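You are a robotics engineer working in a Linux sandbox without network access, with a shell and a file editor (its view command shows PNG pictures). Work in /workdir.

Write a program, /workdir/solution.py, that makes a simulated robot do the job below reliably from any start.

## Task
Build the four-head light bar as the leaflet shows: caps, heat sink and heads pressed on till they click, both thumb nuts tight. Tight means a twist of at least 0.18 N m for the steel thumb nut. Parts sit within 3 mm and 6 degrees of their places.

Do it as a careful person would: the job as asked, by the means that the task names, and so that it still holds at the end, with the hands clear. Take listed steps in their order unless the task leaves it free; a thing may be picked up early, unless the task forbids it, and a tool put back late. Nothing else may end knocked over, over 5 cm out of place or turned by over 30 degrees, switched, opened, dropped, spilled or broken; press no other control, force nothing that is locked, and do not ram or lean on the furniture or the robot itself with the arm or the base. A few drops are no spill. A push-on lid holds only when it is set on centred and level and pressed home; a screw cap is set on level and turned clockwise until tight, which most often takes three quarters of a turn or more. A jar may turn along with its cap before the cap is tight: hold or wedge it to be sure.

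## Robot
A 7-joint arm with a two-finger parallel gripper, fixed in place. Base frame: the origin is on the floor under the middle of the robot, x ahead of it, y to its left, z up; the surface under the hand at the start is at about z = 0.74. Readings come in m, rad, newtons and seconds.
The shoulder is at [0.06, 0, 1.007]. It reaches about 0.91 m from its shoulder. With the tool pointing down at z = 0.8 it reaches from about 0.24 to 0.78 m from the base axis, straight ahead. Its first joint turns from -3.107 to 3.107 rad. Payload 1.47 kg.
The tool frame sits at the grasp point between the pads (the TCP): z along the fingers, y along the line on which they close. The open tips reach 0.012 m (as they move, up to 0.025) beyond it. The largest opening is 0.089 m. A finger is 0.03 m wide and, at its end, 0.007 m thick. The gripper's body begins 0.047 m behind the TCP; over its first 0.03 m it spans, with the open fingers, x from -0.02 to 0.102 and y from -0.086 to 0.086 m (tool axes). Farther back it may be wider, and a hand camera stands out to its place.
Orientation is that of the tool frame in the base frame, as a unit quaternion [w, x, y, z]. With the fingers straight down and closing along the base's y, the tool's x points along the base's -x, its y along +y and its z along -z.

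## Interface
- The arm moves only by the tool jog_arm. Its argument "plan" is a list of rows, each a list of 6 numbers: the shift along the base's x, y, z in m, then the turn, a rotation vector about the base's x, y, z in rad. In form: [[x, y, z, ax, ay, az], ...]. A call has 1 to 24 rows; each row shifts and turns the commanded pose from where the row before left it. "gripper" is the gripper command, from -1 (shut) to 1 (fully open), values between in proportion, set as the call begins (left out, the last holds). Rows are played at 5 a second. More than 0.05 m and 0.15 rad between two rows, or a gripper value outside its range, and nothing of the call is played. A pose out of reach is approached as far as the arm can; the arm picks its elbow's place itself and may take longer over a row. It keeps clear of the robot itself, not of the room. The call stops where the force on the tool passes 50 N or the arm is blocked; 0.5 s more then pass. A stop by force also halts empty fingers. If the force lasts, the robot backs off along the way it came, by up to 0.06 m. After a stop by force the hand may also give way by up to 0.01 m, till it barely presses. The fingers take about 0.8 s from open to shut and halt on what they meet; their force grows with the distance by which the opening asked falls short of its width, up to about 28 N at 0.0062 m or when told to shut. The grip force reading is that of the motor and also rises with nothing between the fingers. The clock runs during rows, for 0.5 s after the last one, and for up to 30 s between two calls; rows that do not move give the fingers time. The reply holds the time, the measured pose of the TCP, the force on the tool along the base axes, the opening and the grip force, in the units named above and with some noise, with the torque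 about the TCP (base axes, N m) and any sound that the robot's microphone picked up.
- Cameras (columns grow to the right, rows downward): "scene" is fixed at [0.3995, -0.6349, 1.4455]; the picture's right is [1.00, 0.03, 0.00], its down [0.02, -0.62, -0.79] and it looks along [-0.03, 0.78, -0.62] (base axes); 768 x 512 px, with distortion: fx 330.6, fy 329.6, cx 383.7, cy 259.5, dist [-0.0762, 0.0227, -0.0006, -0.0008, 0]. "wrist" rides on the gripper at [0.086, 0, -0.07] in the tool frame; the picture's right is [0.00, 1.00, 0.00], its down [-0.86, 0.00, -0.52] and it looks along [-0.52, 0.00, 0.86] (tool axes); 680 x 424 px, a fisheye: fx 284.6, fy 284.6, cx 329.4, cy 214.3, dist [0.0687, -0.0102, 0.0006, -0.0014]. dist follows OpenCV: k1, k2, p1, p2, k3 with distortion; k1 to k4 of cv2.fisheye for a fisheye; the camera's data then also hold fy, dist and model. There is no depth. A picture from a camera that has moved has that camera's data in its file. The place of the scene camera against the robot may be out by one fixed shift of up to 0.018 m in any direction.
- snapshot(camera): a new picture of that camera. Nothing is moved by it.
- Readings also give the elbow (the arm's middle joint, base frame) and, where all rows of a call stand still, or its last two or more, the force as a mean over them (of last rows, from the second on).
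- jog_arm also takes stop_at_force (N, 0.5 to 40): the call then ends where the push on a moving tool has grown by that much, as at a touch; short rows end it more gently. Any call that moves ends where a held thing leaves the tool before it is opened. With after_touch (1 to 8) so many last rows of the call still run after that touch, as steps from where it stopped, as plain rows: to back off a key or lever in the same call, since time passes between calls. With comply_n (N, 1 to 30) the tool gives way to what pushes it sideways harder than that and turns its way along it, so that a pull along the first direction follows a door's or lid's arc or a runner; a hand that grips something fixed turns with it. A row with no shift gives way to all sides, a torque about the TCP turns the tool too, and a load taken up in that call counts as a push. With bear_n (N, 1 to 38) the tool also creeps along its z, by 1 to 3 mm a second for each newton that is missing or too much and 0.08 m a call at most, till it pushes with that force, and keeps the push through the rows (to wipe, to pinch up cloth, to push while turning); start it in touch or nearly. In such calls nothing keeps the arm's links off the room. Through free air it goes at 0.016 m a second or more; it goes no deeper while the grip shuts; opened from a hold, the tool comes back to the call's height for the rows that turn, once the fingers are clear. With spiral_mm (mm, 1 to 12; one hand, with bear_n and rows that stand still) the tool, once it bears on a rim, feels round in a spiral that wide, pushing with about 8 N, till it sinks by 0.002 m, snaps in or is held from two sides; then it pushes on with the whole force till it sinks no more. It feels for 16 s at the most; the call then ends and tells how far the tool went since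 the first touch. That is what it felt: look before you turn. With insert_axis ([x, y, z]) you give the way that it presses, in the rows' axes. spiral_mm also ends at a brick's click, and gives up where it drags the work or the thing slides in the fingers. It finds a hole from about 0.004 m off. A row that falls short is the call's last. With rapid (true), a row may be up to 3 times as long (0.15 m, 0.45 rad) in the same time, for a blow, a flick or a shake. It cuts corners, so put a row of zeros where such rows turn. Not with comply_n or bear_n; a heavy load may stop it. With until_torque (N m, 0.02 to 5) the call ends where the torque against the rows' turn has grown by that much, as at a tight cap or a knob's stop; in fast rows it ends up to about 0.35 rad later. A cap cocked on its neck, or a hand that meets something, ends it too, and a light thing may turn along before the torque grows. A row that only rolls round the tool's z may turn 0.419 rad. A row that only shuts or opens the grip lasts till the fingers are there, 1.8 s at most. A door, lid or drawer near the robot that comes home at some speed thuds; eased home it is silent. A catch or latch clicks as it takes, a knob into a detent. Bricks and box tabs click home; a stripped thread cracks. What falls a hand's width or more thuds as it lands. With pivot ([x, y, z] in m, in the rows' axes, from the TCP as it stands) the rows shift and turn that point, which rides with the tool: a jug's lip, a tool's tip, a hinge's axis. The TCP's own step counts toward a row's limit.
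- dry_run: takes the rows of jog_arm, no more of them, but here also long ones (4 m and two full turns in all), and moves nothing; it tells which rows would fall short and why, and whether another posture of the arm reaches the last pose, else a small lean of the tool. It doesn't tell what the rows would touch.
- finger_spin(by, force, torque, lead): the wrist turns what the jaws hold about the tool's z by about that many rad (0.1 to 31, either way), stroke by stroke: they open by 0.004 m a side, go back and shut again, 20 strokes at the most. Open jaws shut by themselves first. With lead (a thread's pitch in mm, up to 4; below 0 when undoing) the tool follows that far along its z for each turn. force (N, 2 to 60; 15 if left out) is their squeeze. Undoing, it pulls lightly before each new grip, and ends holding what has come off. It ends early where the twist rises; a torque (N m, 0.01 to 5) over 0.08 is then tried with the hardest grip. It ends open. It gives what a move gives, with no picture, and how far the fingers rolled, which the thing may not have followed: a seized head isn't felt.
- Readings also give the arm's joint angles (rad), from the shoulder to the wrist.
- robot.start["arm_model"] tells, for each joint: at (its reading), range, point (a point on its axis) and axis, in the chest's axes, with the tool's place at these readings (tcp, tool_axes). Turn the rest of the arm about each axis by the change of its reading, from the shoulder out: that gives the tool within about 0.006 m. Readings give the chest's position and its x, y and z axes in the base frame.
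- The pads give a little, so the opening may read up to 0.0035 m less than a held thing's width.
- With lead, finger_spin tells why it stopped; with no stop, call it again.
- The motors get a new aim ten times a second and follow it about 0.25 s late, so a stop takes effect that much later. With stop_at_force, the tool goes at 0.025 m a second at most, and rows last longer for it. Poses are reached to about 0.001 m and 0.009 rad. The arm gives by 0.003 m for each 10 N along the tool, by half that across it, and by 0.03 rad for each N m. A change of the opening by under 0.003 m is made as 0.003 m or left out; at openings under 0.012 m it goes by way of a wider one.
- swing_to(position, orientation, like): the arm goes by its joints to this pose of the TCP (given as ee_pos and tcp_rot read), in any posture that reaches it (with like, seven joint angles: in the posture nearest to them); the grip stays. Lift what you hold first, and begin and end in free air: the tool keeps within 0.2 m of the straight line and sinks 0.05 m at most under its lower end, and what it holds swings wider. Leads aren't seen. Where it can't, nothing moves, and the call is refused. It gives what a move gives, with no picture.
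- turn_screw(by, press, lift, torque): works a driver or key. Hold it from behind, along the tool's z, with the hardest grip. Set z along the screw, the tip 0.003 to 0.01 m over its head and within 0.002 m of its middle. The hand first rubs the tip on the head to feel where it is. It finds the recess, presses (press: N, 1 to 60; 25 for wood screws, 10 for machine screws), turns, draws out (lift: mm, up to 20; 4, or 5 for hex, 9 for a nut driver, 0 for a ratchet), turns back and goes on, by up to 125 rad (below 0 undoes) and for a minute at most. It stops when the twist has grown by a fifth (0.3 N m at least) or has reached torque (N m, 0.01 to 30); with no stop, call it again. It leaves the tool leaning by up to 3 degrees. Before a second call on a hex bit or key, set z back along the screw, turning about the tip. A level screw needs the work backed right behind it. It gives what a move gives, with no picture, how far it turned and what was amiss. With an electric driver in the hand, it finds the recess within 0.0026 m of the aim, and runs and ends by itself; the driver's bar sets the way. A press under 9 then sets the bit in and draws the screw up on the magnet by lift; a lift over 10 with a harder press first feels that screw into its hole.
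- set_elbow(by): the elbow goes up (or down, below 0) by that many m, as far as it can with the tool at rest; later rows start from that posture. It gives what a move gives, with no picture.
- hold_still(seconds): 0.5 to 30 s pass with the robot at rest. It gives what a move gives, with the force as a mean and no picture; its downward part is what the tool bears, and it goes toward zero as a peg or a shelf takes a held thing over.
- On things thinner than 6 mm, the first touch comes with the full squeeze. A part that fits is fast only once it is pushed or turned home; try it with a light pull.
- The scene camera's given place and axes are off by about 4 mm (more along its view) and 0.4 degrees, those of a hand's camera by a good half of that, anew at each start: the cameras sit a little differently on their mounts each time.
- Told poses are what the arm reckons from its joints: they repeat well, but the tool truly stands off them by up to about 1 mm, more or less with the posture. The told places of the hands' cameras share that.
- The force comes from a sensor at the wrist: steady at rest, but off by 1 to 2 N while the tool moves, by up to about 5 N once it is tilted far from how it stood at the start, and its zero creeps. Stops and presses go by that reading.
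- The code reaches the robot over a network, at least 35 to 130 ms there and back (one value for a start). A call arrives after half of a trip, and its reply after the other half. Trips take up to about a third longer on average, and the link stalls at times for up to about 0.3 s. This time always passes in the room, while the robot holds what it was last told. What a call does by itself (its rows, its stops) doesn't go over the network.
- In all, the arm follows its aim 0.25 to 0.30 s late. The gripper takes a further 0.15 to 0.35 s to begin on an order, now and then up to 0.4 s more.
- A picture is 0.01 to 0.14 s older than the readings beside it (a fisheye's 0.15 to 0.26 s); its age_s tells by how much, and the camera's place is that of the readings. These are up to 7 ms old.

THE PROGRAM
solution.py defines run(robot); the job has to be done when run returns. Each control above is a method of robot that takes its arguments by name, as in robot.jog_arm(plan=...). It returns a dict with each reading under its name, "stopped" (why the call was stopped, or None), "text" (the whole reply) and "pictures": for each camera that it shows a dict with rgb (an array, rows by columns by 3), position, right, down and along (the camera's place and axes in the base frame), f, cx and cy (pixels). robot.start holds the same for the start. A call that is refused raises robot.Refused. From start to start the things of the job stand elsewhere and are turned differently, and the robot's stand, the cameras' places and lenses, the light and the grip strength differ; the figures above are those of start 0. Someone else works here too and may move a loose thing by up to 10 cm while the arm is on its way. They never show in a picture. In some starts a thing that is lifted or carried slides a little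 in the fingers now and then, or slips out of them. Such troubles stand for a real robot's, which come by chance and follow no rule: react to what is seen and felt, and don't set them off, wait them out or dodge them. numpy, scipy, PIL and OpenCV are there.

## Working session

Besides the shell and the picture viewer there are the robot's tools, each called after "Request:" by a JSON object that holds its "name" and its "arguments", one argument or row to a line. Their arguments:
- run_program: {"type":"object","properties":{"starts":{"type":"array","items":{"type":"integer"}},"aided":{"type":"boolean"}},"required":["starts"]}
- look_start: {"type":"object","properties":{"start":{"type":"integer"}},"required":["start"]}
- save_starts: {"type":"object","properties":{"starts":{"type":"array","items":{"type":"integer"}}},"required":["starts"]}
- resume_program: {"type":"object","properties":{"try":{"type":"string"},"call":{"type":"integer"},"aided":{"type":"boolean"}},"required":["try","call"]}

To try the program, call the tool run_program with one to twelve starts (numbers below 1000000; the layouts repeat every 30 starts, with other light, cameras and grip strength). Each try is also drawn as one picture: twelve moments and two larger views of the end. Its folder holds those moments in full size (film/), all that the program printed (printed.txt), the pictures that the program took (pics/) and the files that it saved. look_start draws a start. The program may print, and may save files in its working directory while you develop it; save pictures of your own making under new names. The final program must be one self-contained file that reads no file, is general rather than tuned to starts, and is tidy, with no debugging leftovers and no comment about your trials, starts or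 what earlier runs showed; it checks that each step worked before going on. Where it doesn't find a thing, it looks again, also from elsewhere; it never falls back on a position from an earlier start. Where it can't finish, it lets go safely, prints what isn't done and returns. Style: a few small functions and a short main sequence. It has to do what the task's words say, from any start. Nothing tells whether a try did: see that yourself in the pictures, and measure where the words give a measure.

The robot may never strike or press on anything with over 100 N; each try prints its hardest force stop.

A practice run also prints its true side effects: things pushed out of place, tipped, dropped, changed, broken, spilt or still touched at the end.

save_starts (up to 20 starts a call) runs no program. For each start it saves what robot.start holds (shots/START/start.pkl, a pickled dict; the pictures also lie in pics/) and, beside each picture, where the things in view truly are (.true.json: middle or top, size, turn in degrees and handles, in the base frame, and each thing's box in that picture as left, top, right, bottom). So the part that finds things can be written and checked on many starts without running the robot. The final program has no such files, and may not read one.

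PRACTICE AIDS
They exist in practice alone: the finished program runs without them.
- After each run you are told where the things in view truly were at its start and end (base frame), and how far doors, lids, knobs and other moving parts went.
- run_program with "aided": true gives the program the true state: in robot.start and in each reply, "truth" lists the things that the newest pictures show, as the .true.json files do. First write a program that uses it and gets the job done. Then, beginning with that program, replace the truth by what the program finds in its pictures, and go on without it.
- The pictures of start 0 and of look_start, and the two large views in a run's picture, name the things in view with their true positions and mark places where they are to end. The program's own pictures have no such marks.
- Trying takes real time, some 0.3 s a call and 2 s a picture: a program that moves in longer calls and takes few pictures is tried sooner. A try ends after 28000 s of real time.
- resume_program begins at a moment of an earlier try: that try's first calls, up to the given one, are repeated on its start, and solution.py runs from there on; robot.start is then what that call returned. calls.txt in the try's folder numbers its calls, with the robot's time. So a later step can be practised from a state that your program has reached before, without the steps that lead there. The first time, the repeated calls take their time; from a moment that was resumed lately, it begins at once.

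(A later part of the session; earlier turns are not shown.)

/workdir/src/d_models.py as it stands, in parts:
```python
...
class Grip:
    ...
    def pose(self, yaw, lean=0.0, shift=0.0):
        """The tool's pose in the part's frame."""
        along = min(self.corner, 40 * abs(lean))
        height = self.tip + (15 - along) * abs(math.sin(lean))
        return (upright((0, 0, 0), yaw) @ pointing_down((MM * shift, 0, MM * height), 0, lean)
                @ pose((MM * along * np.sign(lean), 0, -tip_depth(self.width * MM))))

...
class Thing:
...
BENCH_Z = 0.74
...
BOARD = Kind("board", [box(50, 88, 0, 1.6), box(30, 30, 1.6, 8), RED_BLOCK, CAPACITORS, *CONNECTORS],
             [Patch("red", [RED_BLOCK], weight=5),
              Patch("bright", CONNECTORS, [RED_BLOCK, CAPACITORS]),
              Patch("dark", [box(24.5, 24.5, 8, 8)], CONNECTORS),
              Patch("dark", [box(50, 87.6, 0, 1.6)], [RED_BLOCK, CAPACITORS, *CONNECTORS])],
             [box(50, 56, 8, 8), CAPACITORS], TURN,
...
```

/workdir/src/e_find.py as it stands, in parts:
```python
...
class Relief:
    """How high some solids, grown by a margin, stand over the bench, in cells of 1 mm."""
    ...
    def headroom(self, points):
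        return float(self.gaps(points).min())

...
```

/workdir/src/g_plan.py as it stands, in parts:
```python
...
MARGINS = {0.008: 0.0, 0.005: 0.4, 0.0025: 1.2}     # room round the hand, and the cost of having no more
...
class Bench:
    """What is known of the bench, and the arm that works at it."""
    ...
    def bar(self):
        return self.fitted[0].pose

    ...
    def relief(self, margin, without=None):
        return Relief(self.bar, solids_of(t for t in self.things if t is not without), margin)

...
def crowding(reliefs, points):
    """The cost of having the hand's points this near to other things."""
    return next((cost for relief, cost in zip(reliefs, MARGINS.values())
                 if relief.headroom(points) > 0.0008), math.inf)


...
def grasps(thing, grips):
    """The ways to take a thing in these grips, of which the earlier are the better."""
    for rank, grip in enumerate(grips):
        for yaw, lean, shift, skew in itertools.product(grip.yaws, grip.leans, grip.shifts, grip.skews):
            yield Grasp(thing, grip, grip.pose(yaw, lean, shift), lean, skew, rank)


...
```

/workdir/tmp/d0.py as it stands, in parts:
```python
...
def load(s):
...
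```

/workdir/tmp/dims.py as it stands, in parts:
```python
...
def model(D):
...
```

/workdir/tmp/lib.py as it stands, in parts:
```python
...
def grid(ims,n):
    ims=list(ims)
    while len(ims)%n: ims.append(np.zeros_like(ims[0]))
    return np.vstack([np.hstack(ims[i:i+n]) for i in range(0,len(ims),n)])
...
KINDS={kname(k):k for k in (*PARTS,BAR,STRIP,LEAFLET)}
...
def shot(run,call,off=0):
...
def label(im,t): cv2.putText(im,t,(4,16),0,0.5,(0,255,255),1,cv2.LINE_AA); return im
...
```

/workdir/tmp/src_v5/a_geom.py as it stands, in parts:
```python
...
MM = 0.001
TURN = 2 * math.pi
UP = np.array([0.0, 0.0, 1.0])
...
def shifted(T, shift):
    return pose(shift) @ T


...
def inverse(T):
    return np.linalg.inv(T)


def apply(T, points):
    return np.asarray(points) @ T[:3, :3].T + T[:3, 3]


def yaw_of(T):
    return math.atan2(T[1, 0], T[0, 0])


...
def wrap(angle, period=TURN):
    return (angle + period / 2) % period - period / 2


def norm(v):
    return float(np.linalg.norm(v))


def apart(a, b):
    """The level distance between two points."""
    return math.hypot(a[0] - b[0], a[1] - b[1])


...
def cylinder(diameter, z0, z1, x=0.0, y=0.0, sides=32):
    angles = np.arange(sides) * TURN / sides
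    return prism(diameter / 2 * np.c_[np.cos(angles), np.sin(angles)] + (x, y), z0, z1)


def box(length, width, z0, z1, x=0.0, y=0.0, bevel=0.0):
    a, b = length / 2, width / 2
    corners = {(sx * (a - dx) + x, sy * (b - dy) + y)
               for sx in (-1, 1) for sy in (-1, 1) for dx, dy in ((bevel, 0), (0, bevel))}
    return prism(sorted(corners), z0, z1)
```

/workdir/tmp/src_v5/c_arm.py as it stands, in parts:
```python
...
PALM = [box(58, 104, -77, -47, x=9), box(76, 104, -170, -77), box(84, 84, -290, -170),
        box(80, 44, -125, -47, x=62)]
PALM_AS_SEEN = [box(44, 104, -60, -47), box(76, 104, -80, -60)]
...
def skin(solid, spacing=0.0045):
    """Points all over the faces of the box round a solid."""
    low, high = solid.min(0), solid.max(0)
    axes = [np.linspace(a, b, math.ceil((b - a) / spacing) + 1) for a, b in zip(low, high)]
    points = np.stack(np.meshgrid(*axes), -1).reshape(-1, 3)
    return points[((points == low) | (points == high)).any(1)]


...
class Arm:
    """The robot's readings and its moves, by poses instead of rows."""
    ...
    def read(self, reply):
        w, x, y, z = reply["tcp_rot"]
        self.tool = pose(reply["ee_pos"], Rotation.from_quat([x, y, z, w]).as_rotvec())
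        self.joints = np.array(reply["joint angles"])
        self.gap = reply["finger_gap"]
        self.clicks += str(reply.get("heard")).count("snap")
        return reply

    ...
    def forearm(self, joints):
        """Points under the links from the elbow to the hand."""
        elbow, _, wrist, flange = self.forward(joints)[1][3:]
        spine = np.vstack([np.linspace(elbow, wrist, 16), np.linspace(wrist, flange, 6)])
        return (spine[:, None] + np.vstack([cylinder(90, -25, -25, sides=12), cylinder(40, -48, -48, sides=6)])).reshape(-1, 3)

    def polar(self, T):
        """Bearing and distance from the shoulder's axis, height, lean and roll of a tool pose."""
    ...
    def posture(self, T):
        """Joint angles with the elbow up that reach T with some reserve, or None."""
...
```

View /workdir/tmp/l.png

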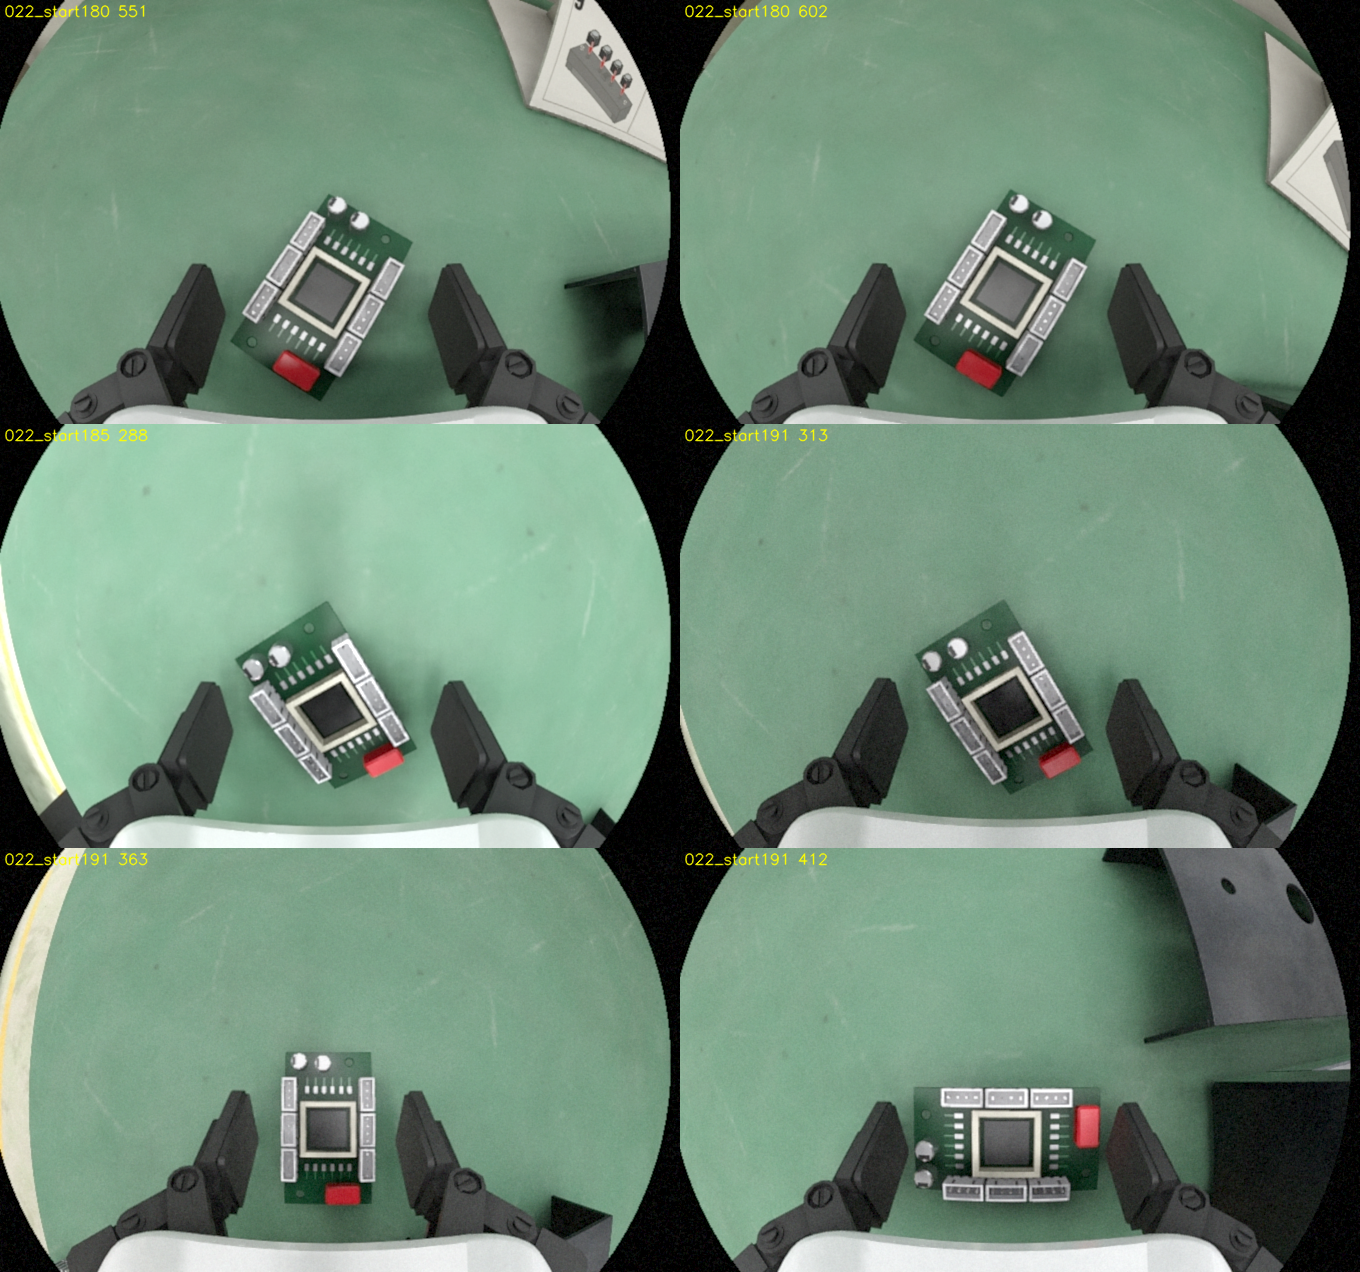

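```bash
cd /workdir; export OMP_NUM_THREADS=1 OPENBLAS_NUM_THREADS=1; grep -E "^#(35[6-9]|36[0-5]) " runs/022_start191/calls.log | cut -c1-260; cat > tmp/t2.py <<'EOF'
exec(open('/workdir/tmp/lib.py').read())
import types
def bench_at(run,call):
    v=shot(run,call); arm=Arm(types.SimpleNamespace(start=pickle.load(open(f"/workdir/runs/{run}/start.pkl",'rb'))))
    return Bench(arm,v.fitted,v.loose,outline=v.s['state']['outline']),v
if __name__=='__main__':
    b,v=bench_at('022_start191',363); T=v.tool
    print('tool in bar',np.round(inverse(b.bar)@T,3))
    for t in b.things:
        r=Relief(b.bar,t.solids)
        for name,sol in (('palm%d'%i,s) for i,s in enumerate(PALM)):
            P=apply(T,skin(sol,0.004))
            S=np.vstack([apply(t.pose,skin(s,0.004)) for s in t.kind.solids])
            from scipy.spatial import cKDTree
            d,i=cKDTree(S).query(P)
            if d.min()<0.05: print(t.kind.name,name,round(d.min()/MM,1),'at tool',np.round(apply(inverse(T),S[i[d.argmin()]])/MM),'in thing',np.round(apply(inverse(t.pose),S[i[d.argmin()]])/MM))
    b,v=bench_at('022_start180',700); board=[t for t in b.loose if t.kind is BOARD][0]
    print(b.arm.polar(board.pose)[:2], wrap(yaw_of(board.pose)+TURN/4-b.arm.polar(board.pose)[0],TURN/2))
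    reliefs=[b.relief(m,without=board) for m in MARGINS]
    for g in grasps(board,BOARD.other_grips):
        j=b.arm.posture(g.pose)
        if j is not None: print(g.grip.width,g.lean,g.skew,'crowd',crowding(reliefs,apply(g.pose,g.grip.points)),'forearm',round(reliefs[1].headroom(b.arm.forearm(j)),3),'up',b.arm.posture(shifted(g.pose,(b.ceiling-BENCH_Z)*UP)) is not None, j.round(2))
    print(np.round(b.arm.model['range'],2).tolist())
EOF
python tmp/t2.py
```

```text
#356 571.6 swing_to 0 [0] {} -> [0.619, 0.5359, 0.899] F[0.8, 0.5, 0.2] M[-0.09, 0.09, 0.08] g0.0876 J[0.682, 0.855, -0.024, 1.183, 0.787, 0.733, -1.292]  {}
#357 572.5 jog_arm 1 [0.0, 0.0, 0.0, 0.0, 0.0, 0.0] {'gripper': 1.0} -> [0.619, 0.5357, 0.8989] F[0.8, 0.5, 0.3] M[-0.09, 0.09, 0.08] g0.0876 J[0.682, 0.855, -0.023, 1.185, 0.787, 0.731, -1.292]  {}
#358 572.5 snapshot 0 [0] {} -> None FNone MNone gNone JNone  {'taken': ''}
#359 574.0 jog_arm 1 [-0.0005, 0.0002, -0.0001, -0.0, -0.0013, 0.0042] {'gripper': 0.44} -> [0.6182, 0.5364, 0.8986] F[0.6, 0.7, 0.3] M[-0.11, 0.07, 0.06] g0.0637 J[0.681, 0.857, -0.021, 1.18, 0.785, 0.738, -1.297]  {}
#360 574.8 jog_arm 1 [0.0, 0.0, 0.0, 0.0, 0.0, 0.0] {} -> [0.6182, 0.5364, 0.8987] F[0.6, 0.6, 0.4] M[-0.1, 0.07, 0.07] g0.0637 J[0.681, 0.857, -0.021, 1.18, 0.785, 0.738, -1.297]  {}
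#361 580.1 jog_arm 17 [0.0003, -0.0005, -0.129, -0.0, -0.0011, -0.0047] {'stop_at_force': 5} -> [0.6185, 0.5369, 0.7935] F[0.9, 1.4, 0.5] M[-0.13, 0.11, 0.1] g0.0637 J[0.648, 1.026, 0.063, 1.171, 0.833, 0.588, -1.422] stopped in row 15: touch {}
#362 581.0 jog_arm 1 [0.0, 0.0, 0.0, 0.0, 0.0, 0.0] {} -> [0.6179, 0.5365, 0.794] F[1.5, 2.3, 0.6] M[-0.19, 0.13, 0.17] g0.0637 J[0.646, 1.023, 0.065, 1.178, 0.834, 0.588, -1.424]  {}
#363 581.0 snapshot 0 [0] {} -> None FNone MNone gNone JNone  {'taken': ''}
#364 582.7 jog_arm 5 [0.0, 0.0, 0.1048, 0.0, 0.0, 0.0] {} -> [0.6182, 0.5362, 0.8983] F[1.1, 0.5, 0.0] M[-0.06, 0.12, 0.11] g0.0637 J[0.658, 0.853, 0.021, 1.19, 0.747, 0.717, -1.276]  {}
#365 585.1 swing_to 0 [0] {} -> [0.4279, 0.6653, 0.9679] F[0.6, 0.5, 0.3] M[-0.07, 0.09, 0.02] g0.0637 J[1.059, 0.696, 0.009, 1.239, -0.014, 0.709, 0.01]  {}
tool in bar [[-0.763  0.107 -0.637 -0.336]
 [ 0.083  0.994  0.068  0.034]
 [ 0.641 -0.001 -0.768  0.054]
 [ 0.     0.     0.     1.   ]]
bar palm0 37.3 at tool [-56.  27. -88.] in thing [-235.   50.   85.]
bar palm1 17.8 at tool [-56.  27. -88.] in thing [-235.   50.   85.]
cover palm0 29.6 at tool [-48.  55. -39.] in thing [-235.  -48.   52.]
cover palm1 35.7 at tool [-61.  53. -50.] in thing [-219.  -52.   52.]
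[0.57609281 0.86795073] -0.42902632236704186
50 0.9 0.3 crowd 0.0 forearm -0.015 up True [ 0.54  1.4   0.    0.75 -0.71  0.11  0.76]
50 0.9 0.55 crowd 0.0 forearm -0.014 up True [ 0.61  1.4   0.    0.76  0.69  0.11 -0.74]
50 1.0 0.3 crowd inf forearm -0.013 up True [ 0.51  1.43  0.    0.7  -1.24  0.06  1.27]
50 1.0 0.55 crowd inf forearm -0.02 up True [ 0.65  1.43  0.    0.7   1.22  0.05 -1.25]
[[-3.05, 3.05], [-2.02, 2.06], [-3.05, 3.05], [-0.05, 3.16], [-3.05, 3.05], [-1.66, 3.11], [-3.05, 3.05]]
```

```bash
cd /workdir; ls runs/022_start191/ runs/022_start191/film; python -c "
from PIL import Image
im=Image.open('runs/022_start191/film.png'); print(im.size)
"; grep -h " way " runs/0{1[5-9],2*}_start*/log.txt | wc -l; grep " way " runs/0{1[5-9],2*}_start*/log.txt | grep -v TROUBLE | cut -c1-120
```

```text
runs/022_start191/:
calls.log
calls.txt
film
film.png
log.txt
pics
printed.txt
shots.pkl
solution.py
start.pkl
state_103.pkl
state_153.pkl
state_176.pkl
state_226.pkl
state_244.pkl
state_263.pkl
state_283.pkl
state_302.pkl
state_39.pkl
state_450.pkl
state_475.pkl
state_499.pkl
state_523.pkl
state_550.pkl
state_569.pkl
state_589.pkl
state_59.pkl
state_613.pkl
state_79.pkl

runs/022_start191/film:
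00_0s.png
01_38s.png
02_105s.png
03_150s.png
04_212s.png
05_297s.png
06_410s.png
07_572s.png
08_795s.png
09_999s.png
10_1216s.png
11_1402s.png
(1280, 1000)
12
runs/016_start65/log.txt:#169 288s/569 REFUSED swing_to it found no way there; nothing moved
runs/020_start149/log.txt:#728 1453s/4586 way [0.4, 0.1, 33.34]
runs/020_start150/log.txt:#787 1535s/4025 way [-0.04, 0.29, 35.83]
runs/020_start152/log.txt:#390 738s/2221 way [0.04, 1.07, 32.36]
runs/020_start155/log.txt:#200 322s/889 way [0.11, 0.28, 33.18]
runs/020_start161/log.txt:#393 788s/2725 way [0.63, -0.15, 34.14]
runs/021_start176/log.txt:#305 601s/1569 way [-0.17, 0.65, 15.32]
runs/022_start191/log.txt:#361 580s/987 way [0.02, 0.98, 23.84]
```

View /workdir/runs/022_start191/film.png

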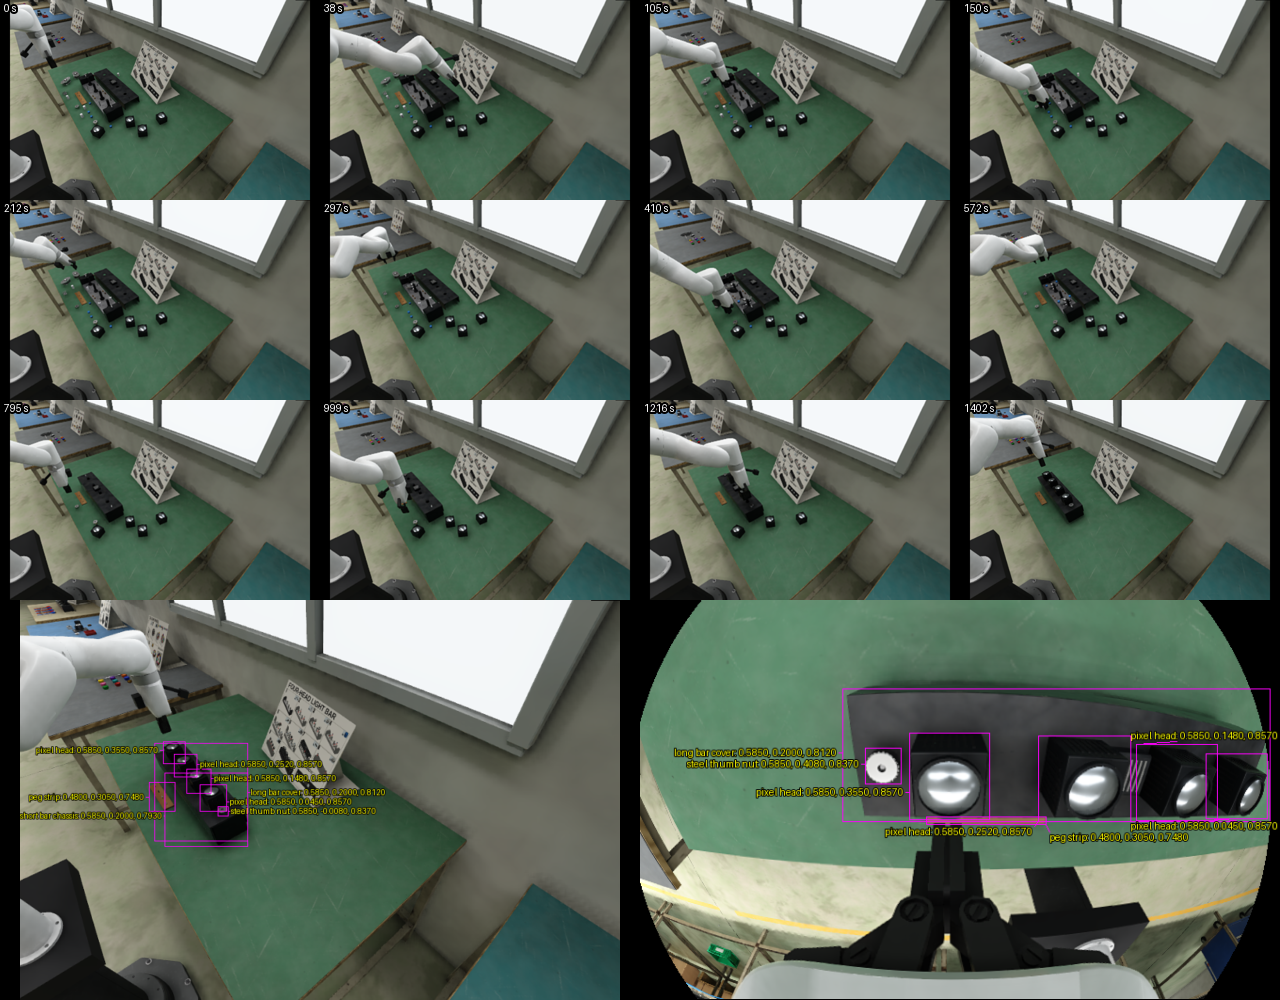

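```bash
cd /workdir; export OMP_NUM_THREADS=1 OPENBLAS_NUM_THREADS=1; cat > tmp/t3.py <<'EOF'
exec(open('/workdir/tmp/lib.py').read())
ims=[]
for s in range(180,192):
    st=pickle.load(open(f'/workdir/runs/022_start{s}/start.pkl','rb')); p=st['pictures']['scene']
    w,x,y,z=st['tcp_rot']; T=pose(st['ee_pos'],Rotation.from_quat([x,y,z,w]).as_rotvec())
    R=np.array([p['right'],p['down'],p['along']]); K=np.array([[p['f'],0,p['cx']],[0,p['fy'],p['cy']],[0,0,1]])
    pr=lambda P: cv2.projectPoints((np.atleast_2d(P)-p['position'])@R.T,np.zeros(3),np.zeros(3),K,np.array(p['dist']))[0][:,0]
    c=pr(apply(T,(0,0,-0.1)))[0]; k=4; h=40
    im=cv2.getRectSubPix(p['rgb'][:,:,::-1].copy(),(2*h+1,2*h+1),(float(c[0]),float(c[1])))
    im=cv2.resize((255*(im/255.)**0.7).astype(np.uint8),None,fx=k,fy=k,interpolation=cv2.INTER_CUBIC)
    for sol in PALM[:2]:
        q=cv2.convexHull(np.float32((pr(apply(T,sol))-c+h+0.5)*k-0.5))
        cv2.polylines(im,[np.round(q).astype(np.int32)],True,(0,255,255),1,cv2.LINE_AA)
    e=apply(inverse(T),p['position']); ims.append(label(im,f"{s} {np.round(e,2)}"))
cv2.imwrite('tmp/l.png',grid(ims,4))
EOF
python tmp/t3.py; python -c "
from PIL import Image
im=Image.open('/workdir/runs/022_start191/film/11_1402s.png'); print(im.size)"
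```

```text
(640, 400)
```

View /workdir/tmp/l.png

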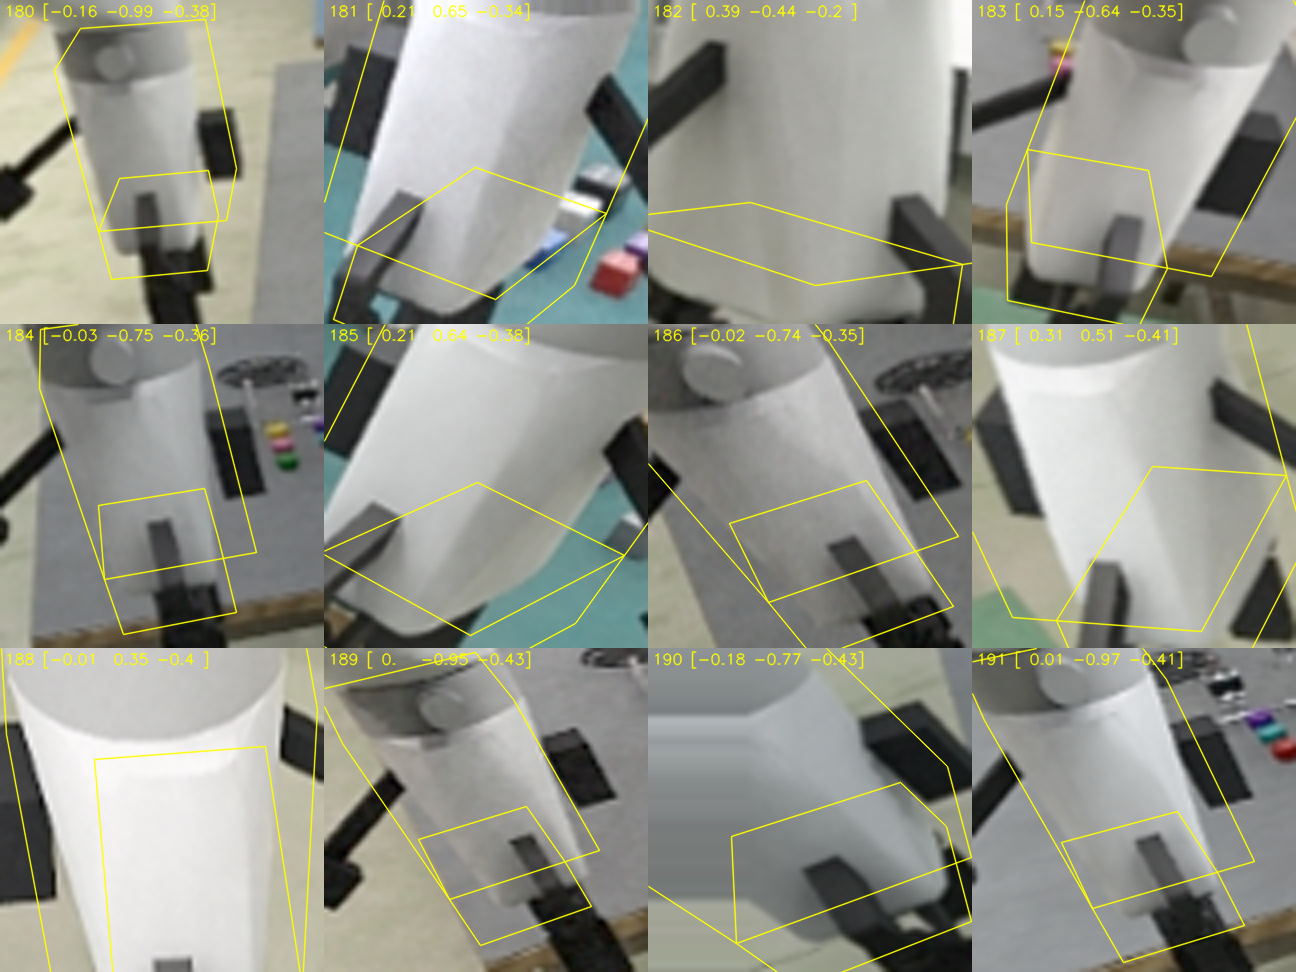

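```bash
cd /workdir; export OMP_NUM_THREADS=1 OPENBLAS_NUM_THREADS=1; cat > tmp/t3.py <<'EOF'
exec(open('/workdir/tmp/lib.py').read())
ims=[]
B=box(20,52,-124,-88,x=-45)
for f in sorted(glob.glob('/workdir/runs/0[12][279]_start*/start.pkl')):
    st=pickle.load(open(f,'rb')); p=st['pictures']['scene']
    w,x,y,z=st['tcp_rot']; T=pose(st['ee_pos'],Rotation.from_quat([x,y,z,w]).as_rotvec())
    e=apply(inverse(T),p['position'])
    R=np.array([p['right'],p['down'],p['along']]); K=np.array([[p['f'],0,p['cx']],[0,p['fy'],p['cy']],[0,0,1]])
    pr=lambda P: cv2.projectPoints((np.atleast_2d(P)-p['position'])@R.T,np.zeros(3),np.zeros(3),K,np.array(p['dist']))[0][:,0]
    c=pr(apply(T,(-0.02,0,-0.1)))[0]; k=4; h=40
    if not (30<c[0]<740 and 30<c[1]<480): continue
    im=cv2.getRectSubPix(p['rgb'][:,:,::-1].copy(),(2*h+1,2*h+1),(float(c[0]),float(c[1])))
    im=cv2.resize((255*(im/255.)**0.7).astype(np.uint8),None,fx=k,fy=k,interpolation=cv2.INTER_CUBIC)
    for sol in [B,cylinder(75,-170,-145)]:
        q=cv2.convexHull(np.float32((pr(apply(T,sol))-c+h+0.5)*k-0.5))
        cv2.polylines(im,[np.round(q).astype(np.int32)],True,(0,255,255),1,cv2.LINE_AA)
    ims.append((e[0]/norm(e),label(im,f"{f.split('/')[-2]} {np.round(e,2)}")))
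ims.sort(key=lambda i:i[0]); print([round(i[0],2) for i in ims])
cv2.imwrite('tmp/l.png',grid([i[1] for i in ims[:12]],4))
EOF
python tmp/t3.py
```

```text
[np.float64(-0.27), np.float64(-0.2), np.float64(-0.2), np.float64(-0.17), np.float64(-0.15), np.float64(-0.15), np.float64(-0.08), np.float64(-0.06), np.float64(-0.06), np.float64(-0.03), np.float64(-0.03), np.float64(-0.03), np.float64(-0.02), np.float64(-0.02), np.float64(-0.01), np.float64(0.0), np.float64(0.01), np.float64(0.02), np.float64(0.05), np.float64(0.08), np.float64(0.1), np.float64(0.19), np.float64(0.2), np.float64(0.25), np.float64(0.25), np.float64(0.26), np.float64(0.26), np.float64(0.27), np.float64(0.27), np.float64(0.43), np.float64(0.43), np.float64(0.46), np.float64(0.47), np.float64(0.52), np.float64(0.6), np.float64(0.62)]
```

View /workdir/tmp/l.png

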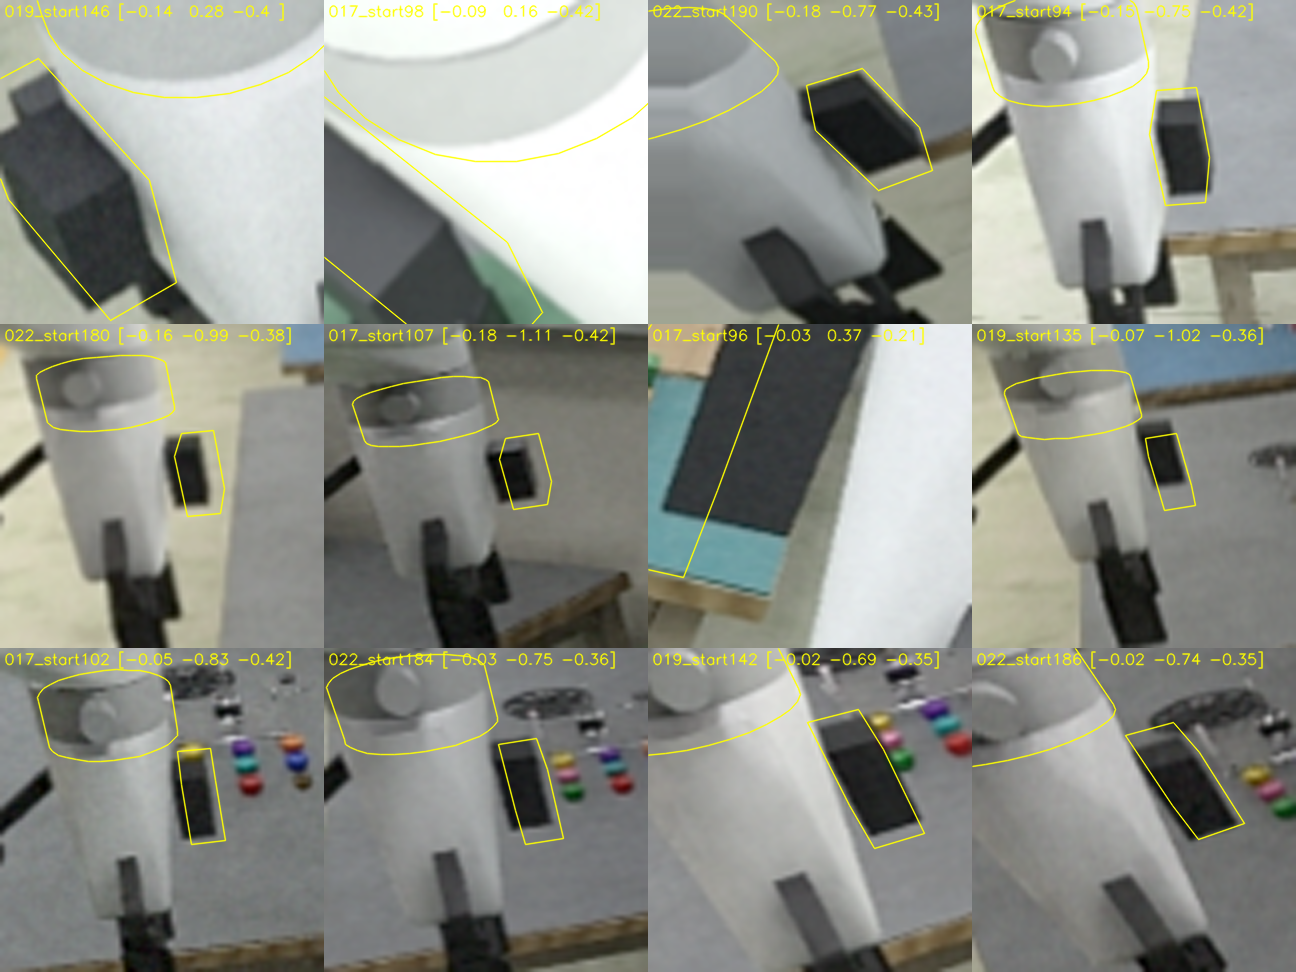

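```bash
cd /workdir; export OMP_NUM_THREADS=1 OPENBLAS_NUM_THREADS=1; python - <<'EOF'
p='src/c_arm.py'; s=open(p).read()
s=s.replace('''        box(80, 44, -125, -47, x=62)]''','''        box(80, 44, -125, -47, x=62), box(22, 54, -126, -87, x=-45)]''')
open(p,'w').write(s)
EOF
cat > tmp/layouts.py <<'EOF'
import types,re
def layouts():
    out={}
    for d in sorted(glob.glob('/workdir/runs/0[12]*_start*')):
        n=int(d.split('start')[-1]); fs=sorted(glob.glob(d+'/state_*.pkl'),key=lambda f:int(f.split('_')[-1][:-4]))
        if not fs or not os.path.exists(d+'/start.pkl'): continue
        st=pickle.load(open(fs[0],'rb'))
        if len(st['fitted'])==1 and len(st['loose'])==21 and st.get('outline') is not None: out[n%30]=(d,fs[0])
    return out
def bench_of(d,f):
    st=pickle.load(open(f,'rb')); arm=Arm(types.SimpleNamespace(start=pickle.load(open(d+'/start.pkl','rb'))))
    return Bench(arm,[Thing(KINDS[n],T) for n,T in st['fitted']],[Thing(KINDS[n],T) for n,T in st['loose']],outline=st['outline'])
EOF
cat > tmp/t4.py <<'EOF'
exec(open('/workdir/tmp/lib.py').read()); exec(open('/workdir/tmp/layouts.py').read())
L=layouts(); print(len(L),sorted(L))
D={}
for k,(d,f) in sorted(L.items()):
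    b=bench_of(d,f)
    for t in b.loose:
        if t.kind.seat: D.setdefault(t.kind.name,[]).append((round(apart(t.middle,b.arm.shoulder),3),k,*np.round(apply(inverse(b.bar),t.middle)[:2]/MM).astype(int).tolist()))
    print(k,np.round(b.bar[:2,3],3),round(yaw_of(b.bar),2),np.round(b.arm.shoulder,3),end=' | ')
print()
for n,v in D.items(): print(n,sorted(v)[::-1][:10],'min',min(v))
EOF
python tmp/t4.py
```

```text
30 [0, 1, 2, 3, 4, 5, 6, 7, 8, 9, 10, 11, 12, 13, 14, 15, 16, 17, 18, 19, 20, 21, 22, 23, 24, 25, 26, 27, 28, 29]
0 [0.585 0.15 ] -1.57 [ 0.06  -0.     1.007] | 1 [0.535 0.051] -1.57 [0.06  0.    1.007] | 2 [0.534 0.151] -1.57 [0.06  0.    1.007] | 3 [0.586 0.2  ] -1.57 [0.06  0.    1.007] | 4 [0.536 0.051] -1.57 [0.06  0.    1.007] | 5 [0.635 0.101] -1.57 [0.06  0.    1.007] | 6 [0.585 0.051] -1.57 [0.06  0.    1.007] | 7 [0.449 0.308] -0.79 [ 0.06  -0.     1.007] | 8 [0.379 0.378] -0.79 [ 0.06  -0.     1.007] | 9 [0.535 0.2  ] -1.57 [0.06  0.    1.007] | 10 [0.535 0.199] -1.57 [0.06  0.    1.007] | 11 [0.584 0.201] -1.57 [0.06  0.    1.007] | 12 [ 0.435 -0.   ] -1.57 [0.06  0.    1.007] | 13 [0.536 0.15 ] -1.57 [ 0.06  -0.     1.007] | 14 [0.535 0.05 ] -1.57 [ 0.06  -0.     1.007] | 15 [0.585 0.2  ] -1.57 [0.06  0.    1.007] | 16 [0.485 0.05 ] -1.57 [ 0.06  -0.     1.007] | 17 [0.519 0.308] -0.79 [ 0.06  -0.     1.007] | 18 [0.52  0.237] -0.79 [ 0.06  -0.     1.007] | 19 [0.585 0.   ] -1.57 [0.06  0.    1.007] | 20 [0.435 0.   ] -1.57 [ 0.06  -0.     1.007] | 21 [ 0.485 -0.15 ] -1.57 [0.06  0.    1.007] | 22 [0.534 0.15 ] -1.57 [0.06  0.    1.007] | 23 [0.535 0.051] -1.57 [0.06  0.    1.007] | 24 [0.519 0.236] -0.79 [0.06  0.    1.007] | 25 [0.585 0.1  ] -1.57 [ 0.06  -0.     1.007] | 26 [0.379 0.378] -0.79 [ 0.06  -0.     1.007] | 27 [0.535 0.101] -1.57 [0.06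  0.    1.007] | 28 [0.635 0.001] -1.57 [0.06  0.    1.007] | 29 [0.584 0.051] -1.57 [ 0.06  -0.     1.007] | 
cover [(0.75, 5, 16, 170), (0.721, 28, -22, 145), (0.72, 17, -2, 170), (0.71, 3, 23, 162), (0.702, 19, 10, 177), (0.699, 25, 9, 168), (0.697, 11, -34, 132), (0.686, 15, 7, 134), (0.686, 6, 94, 159), (0.681, 29, 28, 157)] min (0.511, 12, -4, 137)
thumb nut [(0.688, 7, 285, 104), (0.593, 15, -232, -118), (0.59, 1, -290, 7), (0.574, 27, -305, -68), (0.573, 23, -311, -31), (0.571, 18, 291, -138), (0.562, 7, -278, 24), (0.551, 19, 283, -52), (0.543, 28, 238, -87), (0.54, 24, 206, -92)] min (0.28, 12, 206, -186)
motor [(0.871, 15, -495, 2), (0.846, 5, -402, 105), (0.825, 9, -439, 46), (0.818, 14, -261, 281), (0.803, 0, -405, 55), (0.796, 8, -388, 178), (0.791, 26, -459, 118), (0.784, 6, -213, 213), (0.78, 14, -479, 99), (0.776, 13, -321, 140)] min (0.406, 18, -322, -122)
sleeve [(0.849, 11, -175, 237), (0.775, 22, -137, 246), (0.775, 9, -118, 232), (0.767, 0, 11, 229), (0.749, 19, -277, 171), (0.728, 24, 4, 218), (0.722, 27, -400, 45), (0.714, 3, -366, -91), (0.703, 23, 20, 228), (0.682, 9, -338, -55)] min (0.224, 12, 41, -154)
heat sink [(0.607, 24, 289, -79), (0.551, 11, -229, -179), (0.545, 20, -329, 59), (0.496, 21, 218, -93), (0.488, 10, 316, -1), (0.481, 28, 80, -101), (0.474, 2, -227, -187), (0.471, 25, 262, -82), (0.456, 8, 247, -85), (0.456, 4, -228, -114)] min (0.296, 22, 157, -179)
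head [(0.862, 29, 359, 281), (0.843, 17, 504, 38), (0.835, 18, 470, 58), (0.829, 18, 297, 201), (0.826, 6, 488, 175), (0.823, 5, 486, 152), (0.82, 7, 395, 191), (0.813, 14, 295, 300), (0.812, 19, 318, 222), (0.811, 24, 291, 184)] min (0.285, 20, 175, -150)
cap [(0.815, 6, 268, 260), (0.783, 17, 338, 102), (0.758, 29, 366, 166), (0.758, 0, 53, 226), (0.742, 3, 304, 209), (0.736, 8, 130, 238), (0.721, 7, -124, 225), (0.713, 0, 442, 125), (0.71, 14, -38, 229), (0.709, 14, 285, 194)] min (0.217, 12, -79, -173)
board [(0.864, 2, -485, 111), (0.846, 0, -324, 176), (0.84, 4, -257, 306), (0.835, 23, -389, 236), (0.827, 3, -301, 131), (0.808, 10, -387, 80), (0.792, 28, -359, 131), (0.792, 15, -342, 53), (0.791, 11, -344, 50), (0.778, 29, -284, 178)] min (0.494, 18, -420, -75)
```

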